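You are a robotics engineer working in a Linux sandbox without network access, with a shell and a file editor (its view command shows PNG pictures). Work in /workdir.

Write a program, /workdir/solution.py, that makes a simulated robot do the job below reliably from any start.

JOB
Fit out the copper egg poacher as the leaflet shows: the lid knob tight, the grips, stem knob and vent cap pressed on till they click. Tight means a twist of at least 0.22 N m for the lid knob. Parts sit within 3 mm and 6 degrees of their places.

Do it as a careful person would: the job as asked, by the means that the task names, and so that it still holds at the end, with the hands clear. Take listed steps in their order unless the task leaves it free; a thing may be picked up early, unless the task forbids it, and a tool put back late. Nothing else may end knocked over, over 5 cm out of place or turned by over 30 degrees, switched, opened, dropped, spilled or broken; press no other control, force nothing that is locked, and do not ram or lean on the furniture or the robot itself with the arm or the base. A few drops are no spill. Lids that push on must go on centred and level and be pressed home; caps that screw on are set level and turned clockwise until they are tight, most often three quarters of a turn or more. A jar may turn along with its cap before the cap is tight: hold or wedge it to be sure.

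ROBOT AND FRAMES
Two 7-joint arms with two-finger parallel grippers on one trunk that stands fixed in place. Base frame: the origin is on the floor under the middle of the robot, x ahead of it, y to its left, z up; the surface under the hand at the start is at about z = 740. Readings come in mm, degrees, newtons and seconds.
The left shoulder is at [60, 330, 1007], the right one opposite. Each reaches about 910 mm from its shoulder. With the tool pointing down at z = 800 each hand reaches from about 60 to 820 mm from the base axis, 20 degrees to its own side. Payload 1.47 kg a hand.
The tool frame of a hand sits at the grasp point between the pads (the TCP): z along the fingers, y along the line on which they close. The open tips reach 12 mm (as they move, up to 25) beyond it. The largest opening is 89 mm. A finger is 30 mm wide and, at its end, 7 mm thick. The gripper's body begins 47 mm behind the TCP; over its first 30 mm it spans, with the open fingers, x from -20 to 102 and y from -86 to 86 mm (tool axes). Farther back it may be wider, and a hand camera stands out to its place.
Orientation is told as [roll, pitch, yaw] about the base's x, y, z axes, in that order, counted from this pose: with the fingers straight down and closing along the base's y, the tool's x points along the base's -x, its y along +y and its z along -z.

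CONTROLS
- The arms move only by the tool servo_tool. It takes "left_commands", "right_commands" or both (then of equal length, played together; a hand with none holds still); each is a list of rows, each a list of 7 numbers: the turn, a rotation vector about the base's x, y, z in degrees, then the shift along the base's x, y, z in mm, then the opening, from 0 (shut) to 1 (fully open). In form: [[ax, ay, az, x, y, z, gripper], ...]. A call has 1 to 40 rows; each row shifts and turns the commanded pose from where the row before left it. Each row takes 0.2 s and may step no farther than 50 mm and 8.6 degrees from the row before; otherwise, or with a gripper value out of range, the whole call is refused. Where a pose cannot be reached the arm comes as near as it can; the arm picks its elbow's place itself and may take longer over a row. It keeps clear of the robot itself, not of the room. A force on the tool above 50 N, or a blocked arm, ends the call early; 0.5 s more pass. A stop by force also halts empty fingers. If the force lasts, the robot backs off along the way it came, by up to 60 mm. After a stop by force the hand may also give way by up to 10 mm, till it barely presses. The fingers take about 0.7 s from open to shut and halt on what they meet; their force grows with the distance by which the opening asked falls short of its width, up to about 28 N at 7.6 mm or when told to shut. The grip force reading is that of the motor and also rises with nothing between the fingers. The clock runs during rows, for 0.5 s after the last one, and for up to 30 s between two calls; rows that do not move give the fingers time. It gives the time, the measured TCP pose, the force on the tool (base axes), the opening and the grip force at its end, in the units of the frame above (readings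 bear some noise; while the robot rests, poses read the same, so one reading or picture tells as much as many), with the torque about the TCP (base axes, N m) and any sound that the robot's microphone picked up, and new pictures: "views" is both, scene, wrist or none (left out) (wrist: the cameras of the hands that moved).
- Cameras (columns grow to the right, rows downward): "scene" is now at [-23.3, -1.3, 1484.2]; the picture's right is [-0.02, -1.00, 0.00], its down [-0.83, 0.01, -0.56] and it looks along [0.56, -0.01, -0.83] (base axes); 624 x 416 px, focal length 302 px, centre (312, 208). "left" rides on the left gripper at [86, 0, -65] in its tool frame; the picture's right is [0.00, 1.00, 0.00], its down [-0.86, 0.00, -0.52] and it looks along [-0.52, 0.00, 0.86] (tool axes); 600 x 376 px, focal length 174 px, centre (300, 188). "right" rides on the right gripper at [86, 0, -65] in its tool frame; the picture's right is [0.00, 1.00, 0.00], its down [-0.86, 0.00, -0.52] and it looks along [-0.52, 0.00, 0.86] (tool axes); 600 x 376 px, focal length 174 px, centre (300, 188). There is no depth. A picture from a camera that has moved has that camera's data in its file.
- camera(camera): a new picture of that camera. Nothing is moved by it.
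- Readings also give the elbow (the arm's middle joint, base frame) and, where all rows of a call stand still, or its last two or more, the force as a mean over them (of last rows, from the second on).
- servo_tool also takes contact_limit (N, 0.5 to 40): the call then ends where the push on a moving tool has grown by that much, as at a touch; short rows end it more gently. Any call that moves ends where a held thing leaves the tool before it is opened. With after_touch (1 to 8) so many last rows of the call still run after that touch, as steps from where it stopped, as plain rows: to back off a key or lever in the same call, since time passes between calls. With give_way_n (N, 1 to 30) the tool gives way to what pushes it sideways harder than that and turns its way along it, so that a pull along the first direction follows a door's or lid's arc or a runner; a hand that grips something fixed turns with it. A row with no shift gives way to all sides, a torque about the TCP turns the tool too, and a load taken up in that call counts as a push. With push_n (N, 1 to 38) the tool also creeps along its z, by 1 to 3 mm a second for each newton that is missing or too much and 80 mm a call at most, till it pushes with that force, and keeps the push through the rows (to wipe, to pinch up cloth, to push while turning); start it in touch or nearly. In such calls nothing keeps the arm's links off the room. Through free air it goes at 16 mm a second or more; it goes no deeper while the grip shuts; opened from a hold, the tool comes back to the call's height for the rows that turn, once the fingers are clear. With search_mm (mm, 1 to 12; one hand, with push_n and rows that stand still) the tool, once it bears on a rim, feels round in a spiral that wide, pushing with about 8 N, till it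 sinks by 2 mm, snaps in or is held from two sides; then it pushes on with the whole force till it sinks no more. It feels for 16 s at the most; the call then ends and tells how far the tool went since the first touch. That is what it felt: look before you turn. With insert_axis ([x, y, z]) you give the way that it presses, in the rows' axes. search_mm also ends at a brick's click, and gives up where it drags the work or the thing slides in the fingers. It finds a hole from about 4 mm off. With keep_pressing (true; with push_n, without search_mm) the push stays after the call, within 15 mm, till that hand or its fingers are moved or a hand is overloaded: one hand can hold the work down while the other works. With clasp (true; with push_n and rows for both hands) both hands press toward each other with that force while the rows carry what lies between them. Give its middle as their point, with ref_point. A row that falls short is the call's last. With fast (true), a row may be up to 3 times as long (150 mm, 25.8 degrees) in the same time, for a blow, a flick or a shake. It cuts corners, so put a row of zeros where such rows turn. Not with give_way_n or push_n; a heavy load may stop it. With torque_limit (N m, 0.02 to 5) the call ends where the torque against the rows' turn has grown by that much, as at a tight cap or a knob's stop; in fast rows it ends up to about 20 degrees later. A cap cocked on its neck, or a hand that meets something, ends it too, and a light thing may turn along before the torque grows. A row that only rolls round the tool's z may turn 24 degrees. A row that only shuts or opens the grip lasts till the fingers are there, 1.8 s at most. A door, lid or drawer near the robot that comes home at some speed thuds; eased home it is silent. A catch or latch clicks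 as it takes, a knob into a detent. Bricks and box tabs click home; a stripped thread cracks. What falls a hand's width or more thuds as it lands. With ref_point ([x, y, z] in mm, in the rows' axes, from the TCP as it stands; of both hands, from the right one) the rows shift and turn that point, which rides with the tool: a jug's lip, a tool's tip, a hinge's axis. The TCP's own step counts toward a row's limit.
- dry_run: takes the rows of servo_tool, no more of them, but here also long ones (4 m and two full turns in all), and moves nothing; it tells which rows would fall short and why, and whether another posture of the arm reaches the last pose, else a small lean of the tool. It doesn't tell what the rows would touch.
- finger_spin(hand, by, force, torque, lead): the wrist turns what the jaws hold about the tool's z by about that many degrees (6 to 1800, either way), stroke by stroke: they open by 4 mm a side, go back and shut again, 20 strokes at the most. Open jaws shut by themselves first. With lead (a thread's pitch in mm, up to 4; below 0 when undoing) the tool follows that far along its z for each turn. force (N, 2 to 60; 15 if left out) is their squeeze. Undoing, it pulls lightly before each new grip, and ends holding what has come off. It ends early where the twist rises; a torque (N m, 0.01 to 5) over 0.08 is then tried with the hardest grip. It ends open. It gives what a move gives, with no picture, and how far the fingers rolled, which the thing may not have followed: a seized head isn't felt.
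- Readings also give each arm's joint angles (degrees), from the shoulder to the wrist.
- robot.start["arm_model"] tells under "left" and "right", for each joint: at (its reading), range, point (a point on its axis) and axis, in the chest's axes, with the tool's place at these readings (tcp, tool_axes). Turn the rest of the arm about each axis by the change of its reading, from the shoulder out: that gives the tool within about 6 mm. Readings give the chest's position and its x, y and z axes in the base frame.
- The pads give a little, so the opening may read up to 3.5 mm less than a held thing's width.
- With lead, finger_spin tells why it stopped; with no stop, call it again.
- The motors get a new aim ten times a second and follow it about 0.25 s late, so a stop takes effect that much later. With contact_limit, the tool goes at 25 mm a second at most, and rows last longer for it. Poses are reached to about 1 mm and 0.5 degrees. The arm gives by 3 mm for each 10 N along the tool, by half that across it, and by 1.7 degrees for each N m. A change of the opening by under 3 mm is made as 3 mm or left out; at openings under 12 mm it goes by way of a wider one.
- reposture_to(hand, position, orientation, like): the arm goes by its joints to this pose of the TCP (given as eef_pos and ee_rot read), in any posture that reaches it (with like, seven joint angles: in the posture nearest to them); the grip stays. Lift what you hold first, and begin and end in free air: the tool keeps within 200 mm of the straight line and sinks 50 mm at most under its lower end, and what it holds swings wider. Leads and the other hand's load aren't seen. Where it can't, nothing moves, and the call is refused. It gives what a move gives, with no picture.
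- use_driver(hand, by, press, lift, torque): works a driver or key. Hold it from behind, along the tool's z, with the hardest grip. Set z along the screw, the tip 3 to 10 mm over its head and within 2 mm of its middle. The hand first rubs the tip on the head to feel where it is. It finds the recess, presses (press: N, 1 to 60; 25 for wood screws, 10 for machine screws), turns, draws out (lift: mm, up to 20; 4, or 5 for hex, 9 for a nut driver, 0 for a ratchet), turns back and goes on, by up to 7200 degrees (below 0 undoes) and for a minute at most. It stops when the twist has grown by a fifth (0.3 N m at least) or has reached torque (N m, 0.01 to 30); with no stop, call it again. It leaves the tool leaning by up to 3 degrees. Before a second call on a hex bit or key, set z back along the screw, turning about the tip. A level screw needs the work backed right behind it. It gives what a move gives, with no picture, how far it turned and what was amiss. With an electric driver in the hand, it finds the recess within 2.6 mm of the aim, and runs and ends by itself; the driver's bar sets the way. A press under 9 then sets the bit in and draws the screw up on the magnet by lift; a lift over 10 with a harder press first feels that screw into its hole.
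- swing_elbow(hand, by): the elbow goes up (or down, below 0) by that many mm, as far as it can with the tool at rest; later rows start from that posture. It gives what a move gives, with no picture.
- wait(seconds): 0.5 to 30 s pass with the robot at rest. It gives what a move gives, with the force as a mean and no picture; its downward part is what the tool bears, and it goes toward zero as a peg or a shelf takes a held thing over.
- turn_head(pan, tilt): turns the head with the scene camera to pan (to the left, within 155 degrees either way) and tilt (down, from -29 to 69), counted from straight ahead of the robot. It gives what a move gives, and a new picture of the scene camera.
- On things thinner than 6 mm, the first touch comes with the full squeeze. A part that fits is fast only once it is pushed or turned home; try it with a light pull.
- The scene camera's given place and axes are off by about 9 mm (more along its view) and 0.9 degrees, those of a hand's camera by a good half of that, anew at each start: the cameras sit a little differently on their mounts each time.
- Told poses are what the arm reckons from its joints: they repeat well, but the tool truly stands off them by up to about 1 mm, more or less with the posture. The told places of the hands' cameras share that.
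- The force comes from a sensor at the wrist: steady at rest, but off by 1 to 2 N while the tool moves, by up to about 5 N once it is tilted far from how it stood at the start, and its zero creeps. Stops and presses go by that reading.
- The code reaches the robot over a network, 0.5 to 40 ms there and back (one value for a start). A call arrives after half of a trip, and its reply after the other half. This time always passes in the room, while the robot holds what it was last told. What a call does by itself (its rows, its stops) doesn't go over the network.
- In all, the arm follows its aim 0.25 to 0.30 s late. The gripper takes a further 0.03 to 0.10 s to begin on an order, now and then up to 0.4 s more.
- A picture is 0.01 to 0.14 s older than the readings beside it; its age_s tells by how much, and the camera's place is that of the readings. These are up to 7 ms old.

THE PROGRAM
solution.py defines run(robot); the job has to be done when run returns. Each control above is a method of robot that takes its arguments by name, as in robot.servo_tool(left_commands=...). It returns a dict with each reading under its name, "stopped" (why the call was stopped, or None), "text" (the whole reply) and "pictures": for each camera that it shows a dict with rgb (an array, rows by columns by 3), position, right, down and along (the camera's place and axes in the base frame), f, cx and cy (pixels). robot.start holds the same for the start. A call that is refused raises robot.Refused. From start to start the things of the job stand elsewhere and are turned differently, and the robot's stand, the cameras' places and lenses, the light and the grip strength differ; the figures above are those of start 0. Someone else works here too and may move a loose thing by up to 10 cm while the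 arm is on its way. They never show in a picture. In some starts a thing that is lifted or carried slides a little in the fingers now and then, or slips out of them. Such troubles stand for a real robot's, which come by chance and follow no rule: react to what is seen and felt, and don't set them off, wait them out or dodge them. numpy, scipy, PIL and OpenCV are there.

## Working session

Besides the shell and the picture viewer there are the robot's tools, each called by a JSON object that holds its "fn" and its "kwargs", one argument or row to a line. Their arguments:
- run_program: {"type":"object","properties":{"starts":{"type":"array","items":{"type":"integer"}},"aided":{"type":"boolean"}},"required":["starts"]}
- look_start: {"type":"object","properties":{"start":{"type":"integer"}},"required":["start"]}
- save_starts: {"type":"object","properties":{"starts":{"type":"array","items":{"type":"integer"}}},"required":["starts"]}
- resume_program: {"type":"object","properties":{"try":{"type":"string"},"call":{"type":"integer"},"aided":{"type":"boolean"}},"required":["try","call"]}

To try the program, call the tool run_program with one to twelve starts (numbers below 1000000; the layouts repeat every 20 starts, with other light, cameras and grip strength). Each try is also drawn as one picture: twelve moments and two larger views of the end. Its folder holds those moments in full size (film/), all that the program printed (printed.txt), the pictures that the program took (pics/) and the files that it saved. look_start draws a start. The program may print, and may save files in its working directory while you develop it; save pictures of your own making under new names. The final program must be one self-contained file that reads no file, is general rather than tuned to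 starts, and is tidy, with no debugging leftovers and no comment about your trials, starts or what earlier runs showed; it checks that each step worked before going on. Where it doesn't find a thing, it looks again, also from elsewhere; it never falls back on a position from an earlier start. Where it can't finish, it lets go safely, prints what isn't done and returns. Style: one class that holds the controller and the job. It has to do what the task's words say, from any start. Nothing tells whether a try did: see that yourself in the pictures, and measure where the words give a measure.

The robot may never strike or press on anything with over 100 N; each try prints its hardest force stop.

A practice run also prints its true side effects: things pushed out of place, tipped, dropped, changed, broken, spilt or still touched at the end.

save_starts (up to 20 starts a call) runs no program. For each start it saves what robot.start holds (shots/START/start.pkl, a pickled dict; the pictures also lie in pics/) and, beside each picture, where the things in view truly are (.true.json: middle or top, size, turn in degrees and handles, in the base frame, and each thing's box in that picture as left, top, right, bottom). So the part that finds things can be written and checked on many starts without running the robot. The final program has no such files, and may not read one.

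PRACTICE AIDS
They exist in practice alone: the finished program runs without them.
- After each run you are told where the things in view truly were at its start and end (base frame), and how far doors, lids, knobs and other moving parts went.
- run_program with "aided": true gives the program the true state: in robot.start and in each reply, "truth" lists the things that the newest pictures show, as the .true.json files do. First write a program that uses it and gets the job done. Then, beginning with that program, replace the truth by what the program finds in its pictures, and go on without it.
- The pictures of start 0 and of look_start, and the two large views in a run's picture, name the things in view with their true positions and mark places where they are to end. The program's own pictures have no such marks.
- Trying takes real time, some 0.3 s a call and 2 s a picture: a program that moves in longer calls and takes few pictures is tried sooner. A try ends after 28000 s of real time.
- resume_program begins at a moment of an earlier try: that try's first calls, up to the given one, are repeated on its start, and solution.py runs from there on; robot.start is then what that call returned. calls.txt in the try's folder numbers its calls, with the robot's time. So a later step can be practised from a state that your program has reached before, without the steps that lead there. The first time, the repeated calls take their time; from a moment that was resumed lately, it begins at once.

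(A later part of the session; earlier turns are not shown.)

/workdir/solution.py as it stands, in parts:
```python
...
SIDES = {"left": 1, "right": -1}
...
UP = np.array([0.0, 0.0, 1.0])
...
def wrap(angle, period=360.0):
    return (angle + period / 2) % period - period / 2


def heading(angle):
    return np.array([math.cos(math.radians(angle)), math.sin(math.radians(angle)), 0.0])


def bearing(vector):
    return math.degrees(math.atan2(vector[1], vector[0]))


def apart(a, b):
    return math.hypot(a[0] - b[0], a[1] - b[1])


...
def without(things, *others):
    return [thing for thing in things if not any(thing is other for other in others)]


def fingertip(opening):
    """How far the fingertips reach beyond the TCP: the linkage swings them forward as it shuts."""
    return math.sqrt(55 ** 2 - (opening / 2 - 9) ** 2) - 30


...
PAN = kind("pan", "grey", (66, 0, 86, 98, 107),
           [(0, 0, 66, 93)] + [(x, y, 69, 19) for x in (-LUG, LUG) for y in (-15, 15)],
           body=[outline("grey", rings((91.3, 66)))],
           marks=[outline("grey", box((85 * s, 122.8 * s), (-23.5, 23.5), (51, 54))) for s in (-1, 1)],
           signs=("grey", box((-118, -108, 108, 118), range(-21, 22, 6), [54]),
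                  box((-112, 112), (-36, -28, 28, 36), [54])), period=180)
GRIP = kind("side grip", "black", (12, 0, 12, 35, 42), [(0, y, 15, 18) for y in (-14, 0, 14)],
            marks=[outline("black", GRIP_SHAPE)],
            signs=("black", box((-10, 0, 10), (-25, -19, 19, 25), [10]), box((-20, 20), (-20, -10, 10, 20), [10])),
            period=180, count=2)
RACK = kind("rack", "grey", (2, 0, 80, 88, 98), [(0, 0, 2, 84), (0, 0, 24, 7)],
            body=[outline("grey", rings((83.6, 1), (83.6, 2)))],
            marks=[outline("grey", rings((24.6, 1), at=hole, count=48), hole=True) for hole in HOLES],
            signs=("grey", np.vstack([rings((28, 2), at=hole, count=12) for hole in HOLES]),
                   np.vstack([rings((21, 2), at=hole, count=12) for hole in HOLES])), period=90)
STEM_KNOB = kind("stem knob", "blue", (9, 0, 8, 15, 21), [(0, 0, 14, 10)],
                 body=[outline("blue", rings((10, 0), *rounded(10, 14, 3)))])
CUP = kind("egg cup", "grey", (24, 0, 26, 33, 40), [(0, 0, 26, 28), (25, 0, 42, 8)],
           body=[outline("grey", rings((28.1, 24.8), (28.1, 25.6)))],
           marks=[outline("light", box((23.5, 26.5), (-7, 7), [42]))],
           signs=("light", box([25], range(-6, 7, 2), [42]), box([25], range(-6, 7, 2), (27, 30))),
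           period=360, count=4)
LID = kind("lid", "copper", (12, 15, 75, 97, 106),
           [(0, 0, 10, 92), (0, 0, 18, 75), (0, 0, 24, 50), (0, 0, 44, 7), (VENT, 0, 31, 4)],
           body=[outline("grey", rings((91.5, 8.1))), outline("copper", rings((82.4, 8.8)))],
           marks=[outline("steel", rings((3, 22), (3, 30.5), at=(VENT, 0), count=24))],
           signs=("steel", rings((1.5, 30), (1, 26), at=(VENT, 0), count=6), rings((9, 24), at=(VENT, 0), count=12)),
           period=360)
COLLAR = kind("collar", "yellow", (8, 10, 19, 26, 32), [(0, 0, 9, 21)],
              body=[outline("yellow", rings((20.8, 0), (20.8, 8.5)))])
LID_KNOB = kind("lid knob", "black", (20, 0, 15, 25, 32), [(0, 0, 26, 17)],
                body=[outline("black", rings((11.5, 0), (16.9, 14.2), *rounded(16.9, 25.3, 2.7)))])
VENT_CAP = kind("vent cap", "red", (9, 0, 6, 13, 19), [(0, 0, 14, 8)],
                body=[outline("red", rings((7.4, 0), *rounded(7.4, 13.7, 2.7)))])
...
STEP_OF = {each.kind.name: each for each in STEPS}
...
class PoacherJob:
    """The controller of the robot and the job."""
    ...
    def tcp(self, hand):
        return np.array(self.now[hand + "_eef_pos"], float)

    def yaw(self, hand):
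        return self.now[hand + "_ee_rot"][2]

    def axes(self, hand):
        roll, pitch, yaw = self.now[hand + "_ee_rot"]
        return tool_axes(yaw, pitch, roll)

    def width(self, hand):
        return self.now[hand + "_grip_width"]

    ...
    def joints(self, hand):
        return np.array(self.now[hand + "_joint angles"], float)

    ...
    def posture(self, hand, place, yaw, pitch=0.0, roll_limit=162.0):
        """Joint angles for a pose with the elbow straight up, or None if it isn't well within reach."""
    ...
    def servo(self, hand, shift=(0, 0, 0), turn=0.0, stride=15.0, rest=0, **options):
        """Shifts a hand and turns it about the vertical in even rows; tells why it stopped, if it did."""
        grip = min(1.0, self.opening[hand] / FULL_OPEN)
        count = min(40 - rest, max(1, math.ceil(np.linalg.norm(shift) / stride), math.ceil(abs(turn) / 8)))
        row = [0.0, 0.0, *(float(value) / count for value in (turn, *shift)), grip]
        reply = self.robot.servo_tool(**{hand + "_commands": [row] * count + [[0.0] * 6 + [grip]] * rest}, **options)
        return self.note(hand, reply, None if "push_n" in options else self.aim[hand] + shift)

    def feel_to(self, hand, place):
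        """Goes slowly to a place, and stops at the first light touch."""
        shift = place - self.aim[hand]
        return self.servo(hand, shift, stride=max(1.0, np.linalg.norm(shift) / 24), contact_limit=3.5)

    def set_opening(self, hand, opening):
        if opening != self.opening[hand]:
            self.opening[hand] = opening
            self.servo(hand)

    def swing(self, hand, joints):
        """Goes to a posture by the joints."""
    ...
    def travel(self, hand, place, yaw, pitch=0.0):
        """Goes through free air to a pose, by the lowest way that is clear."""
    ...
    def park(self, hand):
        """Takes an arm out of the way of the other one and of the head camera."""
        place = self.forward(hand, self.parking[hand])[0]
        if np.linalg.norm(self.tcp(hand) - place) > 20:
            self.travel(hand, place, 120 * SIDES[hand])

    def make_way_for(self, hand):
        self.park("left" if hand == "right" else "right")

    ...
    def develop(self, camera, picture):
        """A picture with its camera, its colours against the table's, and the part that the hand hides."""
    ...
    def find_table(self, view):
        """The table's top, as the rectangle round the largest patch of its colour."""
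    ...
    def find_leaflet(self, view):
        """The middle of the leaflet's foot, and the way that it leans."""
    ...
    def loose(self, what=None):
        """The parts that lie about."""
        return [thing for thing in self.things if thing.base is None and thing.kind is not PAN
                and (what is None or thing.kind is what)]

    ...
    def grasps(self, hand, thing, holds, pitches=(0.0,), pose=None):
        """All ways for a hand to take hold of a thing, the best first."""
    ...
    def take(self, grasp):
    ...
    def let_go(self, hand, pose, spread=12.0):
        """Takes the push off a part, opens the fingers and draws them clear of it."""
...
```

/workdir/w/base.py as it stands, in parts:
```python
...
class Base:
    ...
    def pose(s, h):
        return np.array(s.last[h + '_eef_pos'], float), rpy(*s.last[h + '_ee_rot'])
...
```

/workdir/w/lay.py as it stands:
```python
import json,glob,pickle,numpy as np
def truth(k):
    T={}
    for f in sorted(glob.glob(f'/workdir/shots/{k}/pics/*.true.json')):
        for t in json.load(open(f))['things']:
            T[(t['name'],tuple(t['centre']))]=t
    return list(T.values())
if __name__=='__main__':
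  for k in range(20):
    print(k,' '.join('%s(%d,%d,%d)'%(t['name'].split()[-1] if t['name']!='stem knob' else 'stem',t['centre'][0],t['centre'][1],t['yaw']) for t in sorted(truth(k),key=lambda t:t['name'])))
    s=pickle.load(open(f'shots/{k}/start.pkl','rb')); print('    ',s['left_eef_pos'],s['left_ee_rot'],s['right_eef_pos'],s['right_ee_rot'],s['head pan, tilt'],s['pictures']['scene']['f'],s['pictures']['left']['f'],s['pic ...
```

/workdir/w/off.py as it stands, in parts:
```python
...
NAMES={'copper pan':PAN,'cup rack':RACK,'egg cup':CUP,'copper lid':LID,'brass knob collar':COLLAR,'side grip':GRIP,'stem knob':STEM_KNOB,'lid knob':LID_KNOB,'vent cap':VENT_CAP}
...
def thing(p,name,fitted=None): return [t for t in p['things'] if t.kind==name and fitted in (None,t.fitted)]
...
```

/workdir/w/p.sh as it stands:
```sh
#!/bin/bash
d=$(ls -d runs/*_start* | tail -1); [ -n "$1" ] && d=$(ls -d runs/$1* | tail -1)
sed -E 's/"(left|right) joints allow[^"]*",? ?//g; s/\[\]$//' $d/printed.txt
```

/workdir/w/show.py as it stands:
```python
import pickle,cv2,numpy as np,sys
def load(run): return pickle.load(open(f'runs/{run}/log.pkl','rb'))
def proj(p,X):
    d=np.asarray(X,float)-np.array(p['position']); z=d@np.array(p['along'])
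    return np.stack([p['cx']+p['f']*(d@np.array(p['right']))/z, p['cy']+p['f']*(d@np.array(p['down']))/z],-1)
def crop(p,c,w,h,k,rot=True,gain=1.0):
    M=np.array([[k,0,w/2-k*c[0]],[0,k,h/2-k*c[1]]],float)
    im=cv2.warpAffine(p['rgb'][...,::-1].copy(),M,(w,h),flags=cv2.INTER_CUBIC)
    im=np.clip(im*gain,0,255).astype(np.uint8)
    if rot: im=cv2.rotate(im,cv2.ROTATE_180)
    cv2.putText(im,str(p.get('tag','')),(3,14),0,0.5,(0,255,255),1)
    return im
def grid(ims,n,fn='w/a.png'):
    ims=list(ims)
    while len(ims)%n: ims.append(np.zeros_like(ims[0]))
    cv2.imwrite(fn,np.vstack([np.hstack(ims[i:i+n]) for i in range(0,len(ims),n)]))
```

{"fn": "resume_program", "kwargs": {
  "try": "020_start17",
  "call": 42,
  "aided": true
}}

```text
start 17: the program crashed; ended at 112 s after 22 calls; force stops 0; side effects: none; picture: runs/023_start17/film.png
truly, at the start (base frame, mm): copper pan middle [515.0, 30.0, 773.0], turned -90.0 degrees; cup rack middle [621.0, 296.0, 752.0], turned -74.0 degrees; egg cup middle [353.0, 174.0, 761.0], turned -16.0 degrees; egg cup middle [403.0, 347.0, 761.0], turned 148.0 degrees; egg cup middle [595.0, 485.0, 761.0], turned -154.0 degrees; egg cup middle [463.0, 243.0, 761.0], turned 51.0 degrees; copper lid middle [568.0, -258.0, 762.0], turned -70.0 degrees; brass knob collar middle [385.0, -199.0, 744.0], turned 84.0 degrees; side grip middle [372.0, 48.0, 747.0], turned -135.0 degrees; side grip middle [345.0, -53.0, 747.0], turned -168.0 degrees; stem knob middle [475.0, 550.0, 747.0], turned 166.0 degrees; lid knob middle [351.0, -326.0, 753.0], turned -142.0 degrees; vent cap middle [308.0, -210.0, 747.0], turned -12.0 degrees
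truly, at the end (base frame, mm): copper pan middle [515.0, 30.0, 773.0], turned -90.0 degrees; cup rack middle [621.0, 296.0, 752.0], turned -74.0 degrees; egg cup middle [353.0, 174.0, 761.0], turned -16.0 degrees; egg cup middle [403.0, 347.0, 761.0], turned 148.0 degrees; egg cup middle [595.0, 485.0, 761.0], turned -154.0 degrees; egg cup middle [463.0, 243.0, 761.0], turned 51.0 degrees; copper lid middle [568.0, -258.0, 762.0], turned -70.0 degrees; brass knob collar middle [385.0, -199.0, 744.0], turned 84.0 degrees; side grip middle [372.0, 48.0, 747.0], turned -135.0 degrees; side grip middle [345.0, -57.0, 747.0], turned -167.0 degrees; stem knob middle [475.0, 550.0, 747.0], turned 166.0 degrees; lid knob middle [351.0, -326.0, 753.0], turned -142.0 degrees; vent cap middle [308.0, -210.0, 747.0], turned -12.0 degrees
76 servo turn [ 0.08 -4.11 54.59] tilt 0 33.5 2.8
78 servo turn [-1.57 -3.89 54.49] tilt 0 0.0 21.0
79 servo turn [-3.04 -2.93 54.48] tilt 0 0.0 21.1
82 servo turn [-2.67  3.27 54.31] tilt 0 0.0 20.5
87 servo back [ 1.69 -3.61 54.49] tilt 0 0.0 21.0
91 spin [-0.45  3.86 54.49] tilt 0 0.0 21.3
95 spin back [ 0.09 -3.89 54.51] tilt 0 0.0 21.1
99 spin [-1.32  4.08 54.69] tilt 0 0.0 21.3
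103 spin back [ 0.26 -3.65 54.81] tilt 0 0.0 21.3
108 spin [-0.89  4.37 54.69] tilt 0 0.0 20.9
112 spin back [ 0.53 -3.43 54.72] tilt 0 0.0 21.1
Traceback (most recent call last):
  File "solution.py", line 1330, in run
    j.swing(h, j.posture(h, p + [100, -100, 100], y)); say('out'); j.swing(h, j.posture(h, p, y)); say('back')
    ~~~~~~~^^^^^^^^^^^^^^^^^^^^^^^^^^^^^^^^^^^^^^^^^^
  File "solution.py", line 370, in swing
    tcp, tool, _, _ = self.forward(hand, joints)
                      ~~~~~~~~~~~~^^^^^^^^^^^^^^
  File "solution.py", line 263, in forward
    for axis, point, cross, angle in zip(arm.axis, arm.point, arm.cross, np.radians(joints - arm.at)):
                                                                                    ~~~~~~~^~~~~~~~
TypeError: unsupported operand type(s) for -: 'NoneType' and 'float'
```

```bash
cd /workdir; cat > w/dev_x.py <<'E'


np.set_printoptions(suppress=True, precision=2, linewidth=200)
def run(robot):
    j = PoacherJob(robot); h = 'right'; j.opening[h] = 70.0
    def part():
        o = robot.camera(camera=h)
        return min([t for t in o['truth'] if 'grip' in t['name']], key=lambda t: apart(t['centre'], j.tcp(h)))
    def st():
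        t = part(); d = (np.r_[t['centre'][:2], t['foot_top_z'][0]] - j.tcp(h)) @ j.axes(h)
        return '%.1f/%.1f%s' % (d[2], j.width(h), '' if j.width(h) > 50 else ' LOST')
    for tips, short in ((2, 56), (2, 56), (0.3, 56), (0.3, 56), (2, 4), (2, 4), (4, 56)):
        t = part(); y = j.yaw(h) + wrap(t['yaw'] - j.yaw(h), 180); p = np.r_[t['centre'][:2], 740 + tips + fingertip(56.2)]
        j.swing(h, j.posture(h, p + 25 * UP, y)); j.servo(h, p - j.aim[h], stride=5, rest=2)
        j.set_opening(h, max(0, 56.2 - short)); out = [st(), 'F%.0f' % j.now[h + '_grasp_force']]
        j.servo(h, 15 * UP); out.append(st())
        for turn in (-24, 24, -48, 48):
            j.servo(h, turn=turn); out.append(st())
            if 'LOST' in out[-1]: break
        print(tips, short, *out)
        if j.width(h) > 50: j.feel_to(h, p)
        j.set_opening(h, 70.0); j.servo(h, 30 * UP)
E
cat src/[0-9]*.py w/dev_x.py > solution.py
```

```text
(no output)
```

{"fn": "resume_program", "kwargs": {
  "try": "020_start17",
  "call": 39,
  "aided": true
}}

```text
start 17: the program ran to its end; ended at 184 s after 126 calls; force stops 0; side effects: none; picture: runs/024_start17/film.png
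truly, at the start (base frame, mm): copper pan middle [515.0, 30.0, 773.0], turned -90.0 degrees; cup rack middle [621.0, 296.0, 752.0], turned -74.0 degrees; egg cup middle [353.0, 174.0, 761.0], turned -16.0 degrees; egg cup middle [403.0, 347.0, 761.0], turned 148.0 degrees; egg cup middle [595.0, 485.0, 761.0], turned -154.0 degrees; egg cup middle [463.0, 243.0, 761.0], turned 51.0 degrees; copper lid middle [568.0, -258.0, 762.0], turned -70.0 degrees; brass knob collar middle [385.0, -199.0, 744.0], turned 84.0 degrees; side grip middle [372.0, 48.0, 747.0], turned -135.0 degrees; side grip middle [345.0, -53.0, 747.0], turned -168.0 degrees; stem knob middle [475.0, 550.0, 747.0], turned 166.0 degrees; lid knob middle [351.0, -326.0, 753.0], turned -142.0 degrees; vent cap middle [308.0, -210.0, 747.0], turned -12.0 degrees
truly, at the end (base frame, mm): copper pan middle [515.0, 30.0, 773.0], turned -90.0 degrees; cup rack middle [621.0, 296.0, 752.0], turned -74.0 degrees; egg cup middle [353.0, 174.0, 761.0], turned -16.0 degrees; egg cup middle [403.0, 347.0, 761.0], turned 148.0 degrees; egg cup middle [595.0, 485.0, 761.0], turned -154.0 degrees; egg cup middle [463.0, 243.0, 761.0], turned 51.0 degrees; copper lid middle [568.0, -258.0, 762.0], turned -70.0 degrees; brass knob collar middle [385.0, -199.0, 744.0], turned 84.0 degrees; side grip middle [372.0, 48.0, 747.0], turned -135.0 degrees; side grip middle [345.0, -60.0, 747.0], turned -168.0 degrees; stem knob middle [475.0, 550.0, 747.0], turned 166.0 degrees; lid knob middle [351.0, -326.0, 753.0], turned -142.0 degrees; vent cap middle [308.0, -210.0, 747.0], turned -12.0 degrees
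2 56 23.1/56.1 F26 23.5/56.1 23.5/56.1 23.3/56.1 22.9/56.1 23.3/56.1
2 56 23.6/56.1 F26 23.6/56.1 23.5/56.1 23.3/56.1 23.8/56.1 23.2/56.1
0.3 56 23.0/56.1 F26 23.4/56.1 23.2/56.1 22.8/56.1 23.5/56.1 23.3/56.1
0.3 56 23.0/56.1 F26 22.7/56.1 23.4/56.1 25.3/56.1 24.5/56.1 24.8/56.1
2 4 23.4/56.1 F11 23.4/56.1 23.2/56.1 23.0/56.1 23.0/56.1 23.7/56.1
2 4 23.3/56.1 F9 22.9/56.1 23.4/56.1 23.2/56.1 23.6/56.1 23.1/56.1
4 56 25.4/56.1 F26 25.5/56.1 25.2/56.1 26.0/56.1 25.1/56.1 25.1/56.1
```

```bash
cd /workdir; cat > w/dev_x.py <<'E'


np.set_printoptions(suppress=True, precision=2, linewidth=200)
def run(robot):
    j = PoacherJob(robot); h = 'right'; j.opening[h] = 70.0
    def part():
        o = robot.camera(camera=h)
        return min([t for t in o['truth'] if 'grip' in t['name']], key=lambda t: apart(t['centre'], j.tcp(h)))
    def dz():
        t = part(); return ((np.r_[t['centre'][:2], t['foot_top_z'][0]] - j.tcp(h)) @ j.axes(h))[2]
    y0 = j.yaw(h)
    for short, mode in [(s, m) for _ in range(2) for s in (56, 4) for m in ('shift', 'spin', 'turn')]:
        t = part(); y = y0 + wrap(t['yaw'] - y0, 180); p = np.r_[t['centre'][:2], 740 + 2 + fingertip(56.2)]
        j.swing(h, j.posture(h, p + 25 * UP, y, roll_limit=172)); j.servo(h, p - j.aim[h], stride=5, rest=2)
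        j.set_opening(h, max(0, 56.2 - short)); z0 = dz(); out = []
        j.servo(h, 25 * UP)
        for k in range(6):
            s = 1 if k % 2 else -1
            if mode == 'turn': j.servo(h, turn=60 * s)
            if mode == 'spin': j.swing(h, j.posture(h, p + 25 * UP, y - 120 * (s < 0), roll_limit=172))
            if mode == 'shift': j.swing(h, j.posture(h, p + 25 * UP + (s < 0) * np.array([0, -80, 10]), y, roll_limit=172))
            out.append('%.0f' % (dz() - z0))
            if j.width(h) < 54: out.append('LOST'); break
        print(short, mode, *out)
        if j.width(h) > 54: j.feel_to(h, p)
        j.set_opening(h, 70.0); j.servo(h, 30 * UP)
E
cat src/[0-9]*.py w/dev_x.py > solution.py
```

```text
(no output)
```

{"fn": "resume_program", "kwargs": {
  "try": "020_start17",
  "call": 39,
  "aided": true
}}

```text
start 17: the program crashed; ended at 184 s after 97 calls; force stops 0; side effects: none; picture: runs/025_start17/film.png
truly, at the start (base frame, mm): copper pan middle [515.0, 30.0, 773.0], turned -90.0 degrees; cup rack middle [621.0, 296.0, 752.0], turned -74.0 degrees; egg cup middle [353.0, 174.0, 761.0], turned -16.0 degrees; egg cup middle [403.0, 347.0, 761.0], turned 148.0 degrees; egg cup middle [595.0, 485.0, 761.0], turned -154.0 degrees; egg cup middle [463.0, 243.0, 761.0], turned 51.0 degrees; copper lid middle [568.0, -258.0, 762.0], turned -70.0 degrees; brass knob collar middle [385.0, -199.0, 744.0], turned 84.0 degrees; side grip middle [372.0, 48.0, 747.0], turned -135.0 degrees; side grip middle [345.0, -53.0, 747.0], turned -168.0 degrees; stem knob middle [475.0, 550.0, 747.0], turned 166.0 degrees; lid knob middle [351.0, -326.0, 753.0], turned -142.0 degrees; vent cap middle [308.0, -210.0, 747.0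], turned -12.0 degrees
truly, at the end (base frame, mm): copper pan middle [515.0, 30.0, 773.0], turned -90.0 degrees; cup rack middle [621.0, 296.0, 752.0], turned -74.0 degrees; egg cup middle [353.0, 174.0, 761.0], turned -16.0 degrees; egg cup middle [403.0, 347.0, 761.0], turned 148.0 degrees; egg cup middle [595.0, 485.0, 761.0], turned -154.0 degrees; egg cup middle [463.0, 243.0, 761.0], turned 51.0 degrees; copper lid middle [568.0, -258.0, 762.0], turned -70.0 degrees; brass knob collar middle [385.0, -199.0, 744.0], turned 84.0 degrees; side grip middle [372.0, 48.0, 747.0], turned -135.0 degrees; side grip middle [339.0, -59.0, 747.0], turned 91.0 degrees; stem knob middle [475.0, 550.0, 747.0], turned 166.0 degrees; lid knob middle [351.0, -326.0, 753.0], turned -142.0 degrees
56 shift -0 0 0 0 -0 0
56 spin 0 -0 -0 -0 -0 -0
56 turn -0 -0 -0 -1 -1 -1
4 shift 0 0 -0 0 0 0
Traceback (most recent call last):
  File "solution.py", line 1333, in run
    if mode == 'spin': j.swing(h, j.posture(h, p + 25 * UP, y - 120 * (s < 0), roll_limit=172))
                       ~~~~~~~^^^^^^^^^^^^^^^^^^^^^^^^^^^^^^^^^^^^^^^^^^^^^^^^^^^^^^^^^^^^^^^^^
  File "solution.py", line 375, in swing
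    raise RuntimeError(f"the {hand} arm was stopped: {reply['stopped']}")
RuntimeError: the right arm was stopped: stopped (right hand): the held thing left the tool; the commanded pose is now the measured one
```

```bash
cd /workdir; cat > w/dev_x.py <<'E'


np.set_printoptions(suppress=True, precision=2, linewidth=200)
def run(robot):
    j = PoacherJob(robot); h = 'right'; j.opening[h] = 0.0
    def say(tag):
        o = robot.camera(camera=h); T = [t for t in o['truth'] if 'grip' in t['name'] and apart(t['centre'], j.tcp(h)) < 30]
        s = ' '.join('%s tilt %s' % ((np.r_[t['centre'][:2], t['foot_top_z'][0]] - j.tcp(h)) @ j.axes(h), t['tilt']) for t in T)
        print('%.1f' % j.now['t'], tag, s, j.width(h), j.now[h + '_grasp_force'], j.now[h + '_wrist_force'], j.now['stopped'])
    say('start')
    for k in range(11):
        j.servo(h, turn=-2); say('turn %.0f' % j.yaw(h))
        if j.width(h) < 50: break
E
cat src/[0-9]*.py w/dev_x.py > solution.py; w/p.sh 019 | cut -c1-150 | head
```

```text
   55 #15 survey egg(386,162,167) vent(452,-215,0) side(298,-30,11) egg(348,315,312) egg(457,321,350) rack(618,385,24) egg(549,137,321) pan(487,-44,90
   79 #17 took side grip right [297.52 -27.85 740.    11.73] yaw 12 pitch 0 off [ 0.22  0.   24.8 ] w 56.0
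   91 #19   poacher [485.97 -44.1  740.    90.61] d [-0.86 -0.27  0.    0.17] 0.42
setback: the poacher isn't where it was
   91 #19     ! stopped (right hand): the held thing left the tool; the commanded pose is now the measured one [] [355.6, -77.3, 855.6]
ght_poacher(views)
    ~~~~~~~~~~~~~~~~~~^^^^^^^
  File "solution.py", line 1347, in _sp2
    try: _sp(j, views)
         ~~~^^^^^^^^^^
```

{"fn": "resume_program", "kwargs": {
  "try": "020_start17",
  "call": 42,
  "aided": true
}}

```text
start 17: the program ran to its end; ended at 84 s after 23 calls; force stops 0; side effects: pan grip1 is still touched; picture: runs/026_start17/film.png
truly, at the start (base frame, mm): copper pan middle [515.0, 30.0, 773.0], turned -90.0 degrees; cup rack middle [621.0, 296.0, 752.0], turned -74.0 degrees; egg cup middle [353.0, 174.0, 761.0], turned -16.0 degrees; egg cup middle [403.0, 347.0, 761.0], turned 148.0 degrees; egg cup middle [595.0, 485.0, 761.0], turned -154.0 degrees; egg cup middle [463.0, 243.0, 761.0], turned 51.0 degrees; copper lid middle [568.0, -258.0, 762.0], turned -70.0 degrees; brass knob collar middle [385.0, -199.0, 744.0], turned 84.0 degrees; side grip middle [372.0, 48.0, 747.0], turned -135.0 degrees; side grip middle [345.0, -53.0, 747.0], turned -168.0 degrees; stem knob middle [475.0, 550.0, 747.0], turned 166.0 degrees; lid knob middle [351.0, -326.0, 753.0], turned -142.0 degrees; vent cap middle [308.0, -210.0, 747.0], turned -12.0 degrees
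truly, at the end (base frame, mm): copper pan middle [515.0, 30.0, 773.0], turned -90.0 degrees; cup rack middle [621.0, 296.0, 752.0], turned -74.0 degrees; egg cup middle [353.0, 174.0, 761.0], turned -16.0 degrees; egg cup middle [403.0, 347.0, 761.0], turned 148.0 degrees; egg cup middle [595.0, 485.0, 761.0], turned -154.0 degrees; egg cup middle [463.0, 243.0, 761.0], turned 51.0 degrees; copper lid middle [568.0, -258.0, 762.0], turned -70.0 degrees; brass knob collar middle [385.0, -199.0, 744.0], turned 84.0 degrees; side grip middle [372.0, 48.0, 747.0], turned -135.0 degrees; side grip middle [344.0, -54.0, 778.0], turned 170.0 degrees; stem knob middle [475.0, 550.0, 747.0], turned 166.0 degrees; lid knob middle [351.0, -326.0, 753.0], turned -142.0 degrees; vent cap middle [308.0, -210.0, 747.0], turned -12.0 degrees
75.7 start [ 0.59 -0.83 24.5 ] tilt 0 56.4 25.6 [-0.1, 0.1, -0.2] None
76.5 turn 11 [ 0.78 -0.91 24.3 ] tilt 0 56.4 26.3 [0.0, 0.1, -0.3] None
77.3 turn 9 [ 0.75 -0.94 24.1 ] tilt 0 56.4 25.7 [-0.1, 0.0, -0.3] None
78.0 turn 7 [ 0.51 -0.89 24.8 ] tilt 0 56.4 25.8 [0.0, 0.1, -0.1] None
78.8 turn 5 [ 0.68 -0.99 24.9 ] tilt 0 56.4 25.6 [0.0, 0.0, -0.3] None
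79.6 turn 3 [ 0.65 -1.01 24.7 ] tilt 0 56.4 25.8 [0.0, 0.0, -0.5] None
80.3 turn 1 [ 0.62 -1.03 24.6 ] tilt 0 56.4 25.5 [-0.3, 0.0, -0.4] None
81.1 turn -1 [ 0.48 -0.95 24.4 ] tilt 0 56.1 25.8 [-0.2, -0.2, -0.4] None
81.9 turn -3 [ 0.45 -0.97 24.3 ] tilt 0 56.1 26.1 [-0.4, 0.0, -0.1] None
82.6 turn -5 [ 0.42 -0.98 24.1 ] tilt 0 56.1 25.9 [-0.1, -0.1, -0.3] None
83.4 turn -7 [ 0.34 -1.   25.  ] tilt 0 56.1 25.8 [-0.1, 0.0, -0.3] None
84.2 turn -9 [ 0.31 -1.01 24.9 ] tilt 0 56.1 25.9 [-0.1, 0.0, -0.3] None
```

```bash
cd /workdir; cat > w/t.py <<'E'
exec(open('w/off.py').read())
for k in range(20):
    T=truth(k); pan=[t for t in T if t['name']=='copper pan'][0]
    s=''
    for g in [t for t in T if 'grip' in t['name']]:
        d=min(apart(g['centre'],t['centre'])-max(t['size'][:2])/2 for t in T if t is not g and t['name'] in NAMES)
        s+='  (%d,%d) y%d gap %d L%d R%d'%(*g['centre'][:2],g['yaw'],d,apart(g['centre'],(60,330)),apart(g['centre'],(60,-330)))
    print(k,pan['centre'][:2],s)
E
python3 w/t.py
```

```text
0 [486.0, -44.0]   (297,-28) y-169 gap 62 L429 R383  (341,-160) y143 gap 62 L564 R328
1 [565.0, -20.0]   (392,42) y-43 gap 60 L439 R498  (707,47) y-148 gap 34 L706 R748
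2 [464.0, 161.0]   (255,171) y115 gap 86 L251 R537  (318,-33) y73 gap 101 L445 R393
3 [475.0, 31.0]   (295,84) y-28 gap 64 L340 R476  (285,-12) y-173 gap 68 L409 R389
4 [438.0, 90.0]   (252,257) y-164 gap 59 L205 R617  (272,154) y165 gap 54 L275 R528
5 [415.0, -70.0]   (574,-58) y-97 gap 36 L644 R581  (571,-195) y43 gap 76 L732 R528
6 [487.0, 40.0]   (331,51) y151 gap 33 L388 R467  (285,-112) y-60 gap 92 L495 R313
7 [517.0, -90.0]   (538,179) y-49 gap 63 L501 R698  (505,94) y-120 gap 61 L503 R614
8 [410.0, -32.0]   (555,7) y94 gap 27 L591 R598  (240,-49) y-99 gap 47 L419 R333
9 [720.0, 99.0]   (522,73) y85 gap 54 L528 R613  (509,-98) y98 gap 43 L620 R505
10 [401.0, 31.0]   (243,342) y64 gap 73 L183 R696  (336,-414) y-16 gap 115 L793 R288
11 [406.0, -80.0]   (263,16) y-78 gap 49 L373 R401  (553,-195) y1 gap 63 L720 R511
12 [465.0, 30.0]   (324,12) y97 gap 19 L413 R432  (280,-190) y153 gap 52 L564 R260
13 [565.0, -20.0]   (369,-38) y-174 gap 49 L480 R425  (403,32) y68 gap 47 L454 R498
14 [639.0, 96.0]   (417,112) y-174 gap 62 L418 R568  (496,157) y-3 gap 32 L469 R653
15 [415.0, -20.0]   (545,29) y-171 gap 15 L570 R603  (274,113) y92 gap 64 L304 R491
16 [440.0, 103.0]   (270,179) y-26 gap 63 L258 R550  (255,-45) y35 gap 66 L422 R345
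17 [515.0, 30.0]   (372,48) y-135 gap 21 L420 R490  (345,-53) y-168 gap 66 L477 R397
18 [421.0, 23.0]   (273,142) y161 gap 66 L284 R517  (284,32) y14 gap 14 L372 R425
19 [415.0, 80.0]   (564,20) y137 gap 37 L591 R613  (537,-101) y155 gap 72 L642 R529
```

```bash
cd /workdir; cat > w/dev_x.py <<'E'


np.set_printoptions(suppress=True, precision=2, linewidth=200)
def run(robot):
    j = PoacherJob(robot); h = 'right'
    for a in SIDES: j.park(a)
    j.set_opening(h, 70.0)
    T = robot.camera(camera='scene')['truth']
    t = min([t for t in T if 'grip' in t['name']], key=lambda t: apart(t['centre'], (300, -150)))
    sh = j.arms[h].point[0]; y0 = bearing(np.array(t['centre']) - sh) - 180
    j.swing(h, j.posture(h, np.r_[t['centre'][:2], 900], y0))
    def part():
        o = robot.camera(camera=h)
        return min([t for t in o['truth'] if 'grip' in t['name']], key=lambda t: apart(t['centre'], j.tcp(h)))
    def dz():
        t = part(); return ((np.r_[t['centre'][:2], t['foot_top_z'][0]] - j.tcp(h)) @ j.axes(h))[2]
    res = {}
    for mode in ('turn', 'spin', 'slow', 'shift', 'side') * 3:
        t = part()
        if t['tilt'] > 5: break
        side = mode == 'side'; w = 28 if side else 56.2
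        y = y0 + wrap(t['yaw'] + 90 * side - y0, 180); p = np.r_[t['centre'][:2], 740 + 2.7 + fingertip(w)]
        j.swing(h, j.posture(h, p + 35 * UP, y, roll_limit=172)); j.servo(h, p - j.aim[h], stride=5, rest=2)
        j.set_opening(h, 0); z0 = dz(); out = []
        j.servo(h, 35 * UP)
        for k in range(4):
            s = 1 if k % 2 else -1
            try:
                if mode in ('turn', 'side'): j.servo(h, turn=64 * s)
                if mode == 'slow': j.now = robot.servo_tool(right_commands=[[0, 0, 2 * s, 0, 0, 0, 0]] * 32)
                if mode == 'spin': j.swing(h, j.posture(h, p + 35 * UP, y - 64 * (s < 0), roll_limit=172))
                if mode == 'shift': j.swing(h, j.posture(h, p + 35 * UP + (s < 0) * np.array([-30, -90, 10]), y, roll_limit=172))
            except RuntimeError: pass
            if j.width(h) < w - 2 or j.now['stopped']: out.append('LOST%d' % k); break
        else: out.append('%.0f' % (dz() - z0)); j.feel_to(h, p)
        res.setdefault(mode, []).extend(out)
        j.set_opening(h, 70.0); j.servo(h, 30 * UP)
    print(res)
E
cat src/[0-9]*.py w/dev_x.py > solution.py
```

```text
(no output)
```

{"fn": "run_program", "kwargs": {
  "starts": [17,0,3,6,16],
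  "aided": true
}}

```text
start 17: the program ran to its end; ended at 46 s after 32 calls; force stops 0; side effects: none; picture: runs/027_start17/film.png
truly, at the start (base frame, mm): copper pan middle [515.0, 30.0, 773.0], turned -90.0 degrees; cup rack middle [621.0, 296.0, 752.0], turned -74.0 degrees; egg cup middle [353.0, 174.0, 761.0], turned -16.0 degrees; egg cup middle [403.0, 347.0, 761.0], turned 148.0 degrees; egg cup middle [595.0, 485.0, 761.0], turned -154.0 degrees; egg cup middle [463.0, 243.0, 761.0], turned 51.0 degrees; copper lid middle [568.0, -258.0, 762.0], turned -70.0 degrees; brass knob collar middle [385.0, -199.0, 744.0], turned 84.0 degrees; side grip middle [372.0, 48.0, 747.0], turned -135.0 degrees; side grip middle [345.0, -53.0, 747.0], turned -168.0 degrees; stem knob middle [475.0, 550.0, 747.0], turned 166.0 degrees; lid knob middle [351.0, -326.0, 753.0], turned -142.0 degrees; vent cap middle [308.0, -210.0, 747.0], turned -12.0 degrees
truly, at the end (base frame, mm): copper pan middle [515.0, 30.0, 773.0], turned -90.0 degrees; cup rack middle [621.0, 296.0, 752.0], turned -74.0 degrees; egg cup middle [353.0, 174.0, 761.0], turned -16.0 degrees; egg cup middle [403.0, 347.0, 761.0], turned 148.0 degrees; egg cup middle [595.0, 485.0, 761.0], turned -154.0 degrees; egg cup middle [463.0, 243.0, 761.0], turned 51.0 degrees; copper lid middle [568.0, -258.0, 762.0], turned -70.0 degrees; brass knob collar middle [385.0, -199.0, 744.0], turned 84.0 degrees; side grip middle [372.0, 48.0, 747.0], turned -135.0 degrees; side grip middle [314.0, -15.0, 747.0], turned -54.0 degrees; stem knob middle [475.0, 550.0, 747.0], turned 166.0 degrees; lid knob middle [351.0, -326.0, 753.0], turned -142.0 degrees; vent cap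 middle [308.0, -210.0, 747.0], turned -12.0 degrees
{'turn': ['-1'], 'spin': ['LOST3']}

start 0: the program ran to its end; ended at 375 s after 208 calls; force stops 0; side effects: none; picture: runs/027_start0/film.png
truly, at the start (base frame, mm): copper pan middle [486.0, -44.0, 773.0], turned -90.0 degrees; cup rack middle [617.0, 385.0, 752.0], turned 114.0 degrees; egg cup middle [386.0, 163.0, 761.0], turned 164.0 degrees; egg cup middle [457.0, 321.0, 761.0], turned -9.0 degrees; egg cup middle [347.0, 315.0, 761.0], turned -47.0 degrees; egg cup middle [548.0, 138.0, 761.0], turned -40.0 degrees; copper lid middle [522.0, -398.0, 762.0], turned -100.0 degrees; brass knob collar middle [522.0, -232.0, 744.0], turned -102.0 degrees; side grip middle [297.0, -28.0, 747.0], turned -169.0 degrees; side grip middle [341.0, -160.0, 747.0], turned 143.0 degrees; stem knob middle [366.0, -5.0, 747.0], turned -38.0 degrees; lid knob middle [357.0, -334.0, 753.0], turned -94.0 degrees; vent cap middle [451.0, -214.0, 747.0], turned 8.0 degrees; leaflet middle [720.0, -20.0, 873.0], turned -94.0 degrees
truly, at the end (base frame, mm): copper pan middle [486.0, -44.0, 773.0], turned -90.0 degrees; cup rack middle [617.0, 385.0, 752.0], turned 114.0 degrees; egg cup middle [386.0, 163.0, 761.0], turned 164.0 degrees; egg cup middle [457.0, 321.0, 761.0], turned -9.0 degrees; egg cup middle [347.0, 315.0, 761.0], turned -47.0 degrees; egg cup middle [548.0, 138.0, 761.0], turned -40.0 degrees; copper lid middle [522.0, -398.0, 762.0], turned -100.0 degrees; brass knob collar middle [522.0, -232.0, 744.0], turned -102.0 degrees; side grip middle [297.0, -28.0, 747.0], turned -169.0 degrees; side grip middle [343.0, -167.0, 747.0], turned 105.0 degrees; stem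 knob middle [366.0, -5.0, 747.0], turned -38.0 degrees; lid knob middle [357.0, -334.0, 753.0], turned -94.0 degrees; vent cap middle [451.0, -214.0, 747.0], turned 8.0 degrees; leaflet middle [720.0, -20.0, 873.0], turned -94.0 degrees
{'turn': ['0', '-0', '-0'], 'spin': ['LOST2', '-1', '0'], 'slow': ['-0', '1', '0'], 'shift': ['-0', '-0', '1'], 'side': ['0', '1', 'LOST1']}

start 3: the program ran to its end; ended at 370 s after 210 calls; force stops 0; side effects: none; picture: runs/027_start3/film.png
truly, at the start (base frame, mm): copper pan middle [475.0, 31.0, 773.0], turned -169.0 degrees; cup rack middle [531.0, 399.0, 752.0], turned 78.0 degrees; egg cup middle [490.0, 555.0, 761.0], turned -37.0 degrees; egg cup middle [309.0, 297.0, 761.0], turned 13.0 degrees; egg cup middle [291.0, 403.0, 761.0], turned 97.0 degrees; egg cup middle [384.0, 212.0, 761.0], turned 23.0 degrees; copper lid middle [495.0, -298.0, 762.0], turned 50.0 degrees; brass knob collar middle [316.0, -270.0, 744.0], turned 96.0 degrees; side grip middle [295.0, 84.0, 747.0], turned -28.0 degrees; side grip middle [285.0, -12.0, 747.0], turned -173.0 degrees; stem knob middle [376.0, 324.0, 747.0], turned 152.0 degrees; lid knob middle [298.0, -349.0, 753.0], turned -95.0 degrees; vent cap middle [588.0, -141.0, 747.0], turned 58.0 degrees
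truly, at the end (base frame, mm): copper pan middle [475.0, 31.0, 773.0], turned -169.0 degrees; cup rack middle [531.0, 399.0, 752.0], turned 78.0 degrees; egg cup middle [490.0, 555.0, 761.0], turned -37.0 degrees; egg cup middle [309.0, 297.0, 761.0], turned 13.0 degrees; egg cup middle [291.0, 403.0, 761.0], turned 97.0 degrees; egg cup middle [384.0, 212.0, 761.0], turned 23.0 degrees; copper lid middle [495.0, -298.0, 762.0], turned 50.0 degrees; brass knob collar middle [316.0, -270.0, 744.0], turned 96.0 degrees; side grip middle [295.0, 84.0, 747.0], turned -28.0 degrees; side grip middle [280.0, -5.0, 747.0], turned -163.0 degrees; stem knob middle [376.0, 324.0, 747.0], turned 152.0 degrees; lid knob middle [298.0, -349.0, 753.0], turned -95.0 degrees; vent cap middle [588.0, -141.0, 747.0], turned 58.0 degrees
{'turn': ['0', '0', '-0'], 'spin': ['-1', '3', '-0'], 'slow': ['0', 'LOST0', '-0'], 'shift': ['0', '1', '-0'], 'side': ['0', '0', '0']}

start 6: the program ran to its end; ended at 390 s after 210 calls; force stops 0; side effects: none; picture: runs/027_start6/film.png
truly, at the start (base frame, mm): copper pan middle [487.0, 40.0, 773.0], turned 84.0 degrees; cup rack middle [665.0, 324.0, 752.0], turned -178.0 degrees; egg cup middle [422.0, 279.0, 761.0], turned -145.0 degrees; egg cup middle [403.0, 374.0, 761.0], turned -65.0 degrees; egg cup middle [315.0, 306.0, 761.0], turned -1.0 degrees; egg cup middle [319.0, 173.0, 761.0], turned 120.0 degrees; copper lid middle [505.0, -270.0, 762.0], turned -10.0 degrees; brass knob collar middle [290.0, -225.0, 744.0], turned -129.0 degrees; side grip middle [331.0, 51.0, 747.0], turned 151.0 degrees; side grip middle [285.0, -112.0, 747.0], turned -60.0 degrees; stem knob middle [334.0, 463.0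, 747.0], turned -106.0 degrees; lid knob middle [339.0, -319.0, 753.0], turned 54.0 degrees; vent cap middle [284.0, -442.0, 747.0], turned 107.0 degrees; leaflet middle [744.0, -67.0, 873.0], turned -90.0 degrees
truly, at the end (base frame, mm): copper pan middle [487.0, 40.0, 773.0], turned 84.0 degrees; cup rack middle [665.0, 324.0, 752.0], turned -178.0 degrees; egg cup middle [422.0, 279.0, 761.0], turned -145.0 degrees; egg cup middle [403.0, 374.0, 761.0], turned -65.0 degrees; egg cup middle [315.0, 306.0, 761.0], turned -1.0 degrees; egg cup middle [319.0, 173.0, 761.0], turned 120.0 degrees; copper lid middle [505.0, -270.0, 762.0], turned -10.0 degrees; brass knob collar middle [290.0, -225.0, 744.0], turned -129.0 degrees; side grip middle [331.0, 51.0, 747.0], turned 151.0 degrees; side grip middle [283.0, -116.0, 747.0], turned -98.0 degrees; stem knob middle [334.0, 463.0, 747.0], turned -106.0 degrees; lid knob middle [339.0, -319.0, 753.0], turned 54.0 degrees; vent cap middle [284.0, -442.0, 747.0], turned 107.0 degrees
{'turn': ['0', '1', '0'], 'spin': ['0', '0', '-0'], 'slow': ['-0', '-0', '-0'], 'shift': ['0', 'LOST0', '0'], 'side': ['-0', '0', '4']}

start 16: the program ran to its end; ended at 404 s after 215 calls; force stops 0; side effects: none; picture: runs/027_start16/film.png
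truly, at the start (base frame, mm): copper pan middle [440.0, 103.0, 773.0], turned 177.0 degrees; cup rack middle [597.0, 336.0, 752.0], turned -61.0 degrees; egg cup middle [362.0, 376.0, 761.0], turned -65.0 degrees; egg cup middle [256.0, 484.0, 761.0], turned -141.0 degrees; egg cup middle [426.0, 628.0, 761.0], turned 0.0 degrees; egg cup middle [418.0, 267.0, 761.0], turned 19.0 degrees; copper lid middle [473.0, -199.0, 762.0], turned 34.0 degrees; brass knob collar middle [255.0, 42.0, 744.0], turned -119.0 degrees; side grip middle [270.0, 179.0, 747.0], turned -26.0 degrees; side grip middle [255.0, -45.0, 747.0], turned 35.0 degrees; stem knob middle [526.0, 520.0, 747.0], turned 81.0 degrees; lid knob middle [223.0, -273.0, 753.0], turned -54.0 degrees; vent cap middle [280.0, -184.0, 747.0], turned -17.0 degrees; leaflet middle [744.0, -24.0, 873.0], turned -91.0 degrees
truly, at the end (base frame, mm): copper pan middle [440.0, 103.0, 773.0], turned 177.0 degrees; cup rack middle [597.0, 336.0, 752.0], turned -61.0 degrees; egg cup middle [362.0, 376.0, 761.0], turned -65.0 degrees; egg cup middle [256.0, 484.0, 761.0], turned -141.0 degrees; egg cup middle [426.0, 628.0, 761.0], turned 0.0 degrees; egg cup middle [418.0, 267.0, 761.0], turned 19.0 degrees; copper lid middle [473.0, -199.0, 762.0], turned 34.0 degrees; brass knob collar middle [255.0, 42.0, 744.0], turned -119.0 degrees; side grip middle [270.0, 179.0, 747.0], turned -26.0 degrees; side grip middle [256.0, -39.0, 747.0], turned 34.0 degrees; stem knob middle [526.0, 520.0, 747.0], turned 81.0 degrees; lid knob middle [223.0, -273.0, 753.0], turned -54.0 degrees; vent cap middle [280.0, -184.0, 747.0], turned -17.0 degrees
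{'turn': ['0', '0', '-0'], 'spin': ['-0', '-0', '-0'], 'slow': ['0', '-0', '-0'], 'shift': ['-0', '0', '1'], 'side': ['-0', '-0', '-0']}
```

```bash
cd /workdir; cat > w/dev_truth.py <<'E'


np.set_printoptions(suppress=True, precision=2, linewidth=200)
NAMES={'copper pan':PAN,'cup rack':RACK,'egg cup':CUP,'copper lid':LID,'brass knob collar':COLLAR,'side grip':GRIP,'stem knob':STEM_KNOB,'lid knob':LID_KNOB,'vent cap':VENT_CAP}
def from_truth(j):
    for a in SIDES: j.park(a)
    o = j.robot.camera(camera='scene'); v = j.develop('scene', o['pictures']['scene']); j.find_table(v); j.find_leaflet(v)
    j.things = [Record(kind=NAMES[t['name']], pose=np.r_[t['centre'][:2], 740., t['yaw']], base=None, sightings=[], shapes=NAMES[t['name']].body + NAMES[t['name']].marks) for t in o['truth'] if t['name'] in NAMES]
def true_of(j, h, thing, near):
    c = [t for t in j.robot.camera(camera=h)['truth'] if NAMES.get(t['name']) is thing.kind]
    return min(c, key=lambda t: apart(t['centre'], near), default=None)
E
cat > w/dev_x.py <<'E'
def run(robot):
    j = PoacherJob(robot); from_truth(j)
    for what in (VENT_CAP, STEM_KNOB, LID_KNOB, COLLAR, CUP, LID, RACK):
        out = []
        for n in range(7):
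            G = sorted([g for t in j.loose(what) for h in SIDES for g in j.grasps(h, t, STEP_OF[what.name].holds[:1])], key=lambda g: g.cost)
            if not G: break
            g = G[0]; h = g.hand; th = g.thing; p0 = th.pose.copy()
            try:
                j.make_way_for(h); j.take(g); ld = j.held[h]; p = j.tcp(h) + 20 * UP
                s = -1 if j.posture(h, p, g.yaw - 120) is not None and abs(j.posture(h, p, g.yaw - 120)[6] - j.joints(h)[6]) < 130 else 1
                j.travel(h, p, g.yaw + 120 * s); j.travel(h, p + 30 * heading(bearing(np.array([450, 330 * SIDES[h], 0]) - p)), g.yaw); j.travel(h, p, g.yaw)
                t = true_of(j, h, th, p); d = ((np.r_[t['centre'][:2], t['foot_top_z'][0]] - j.tcp(h)) @ j.axes(h) - ld.offset)
                out.append('%.0f' % d[2] + ('t%d' % t['tilt'] if t['tilt'] > 1 else ''))
                j.feel_to(h, g.place); j.let_go(h, p0)
            except RuntimeError as e:
                robot.wait(seconds=2); t = true_of(j, h, th, p0)
                out.append('[%s %s]' % (str(e)[-30:], t and ('%.0f mm tilt %d' % (apart(t['centre'], p0), t['tilt']))))
                if j.held[h] is not None: j.held[h] = None; j.set_opening(h, 80)
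                j.servo(h, 30 * UP)
                if t is None or t['tilt'] > 5: break
                if without([th], *j.things): j.things.append(th)
            t = true_of(j, h, th, p0); th.pose = np.r_[t['centre'][:2], 740., t['yaw']]
        print(what.name, *out)
E
cat src/[0-9]*.py w/dev_truth.py w/dev_x.py > solution.py
```

```text
(no output)
```

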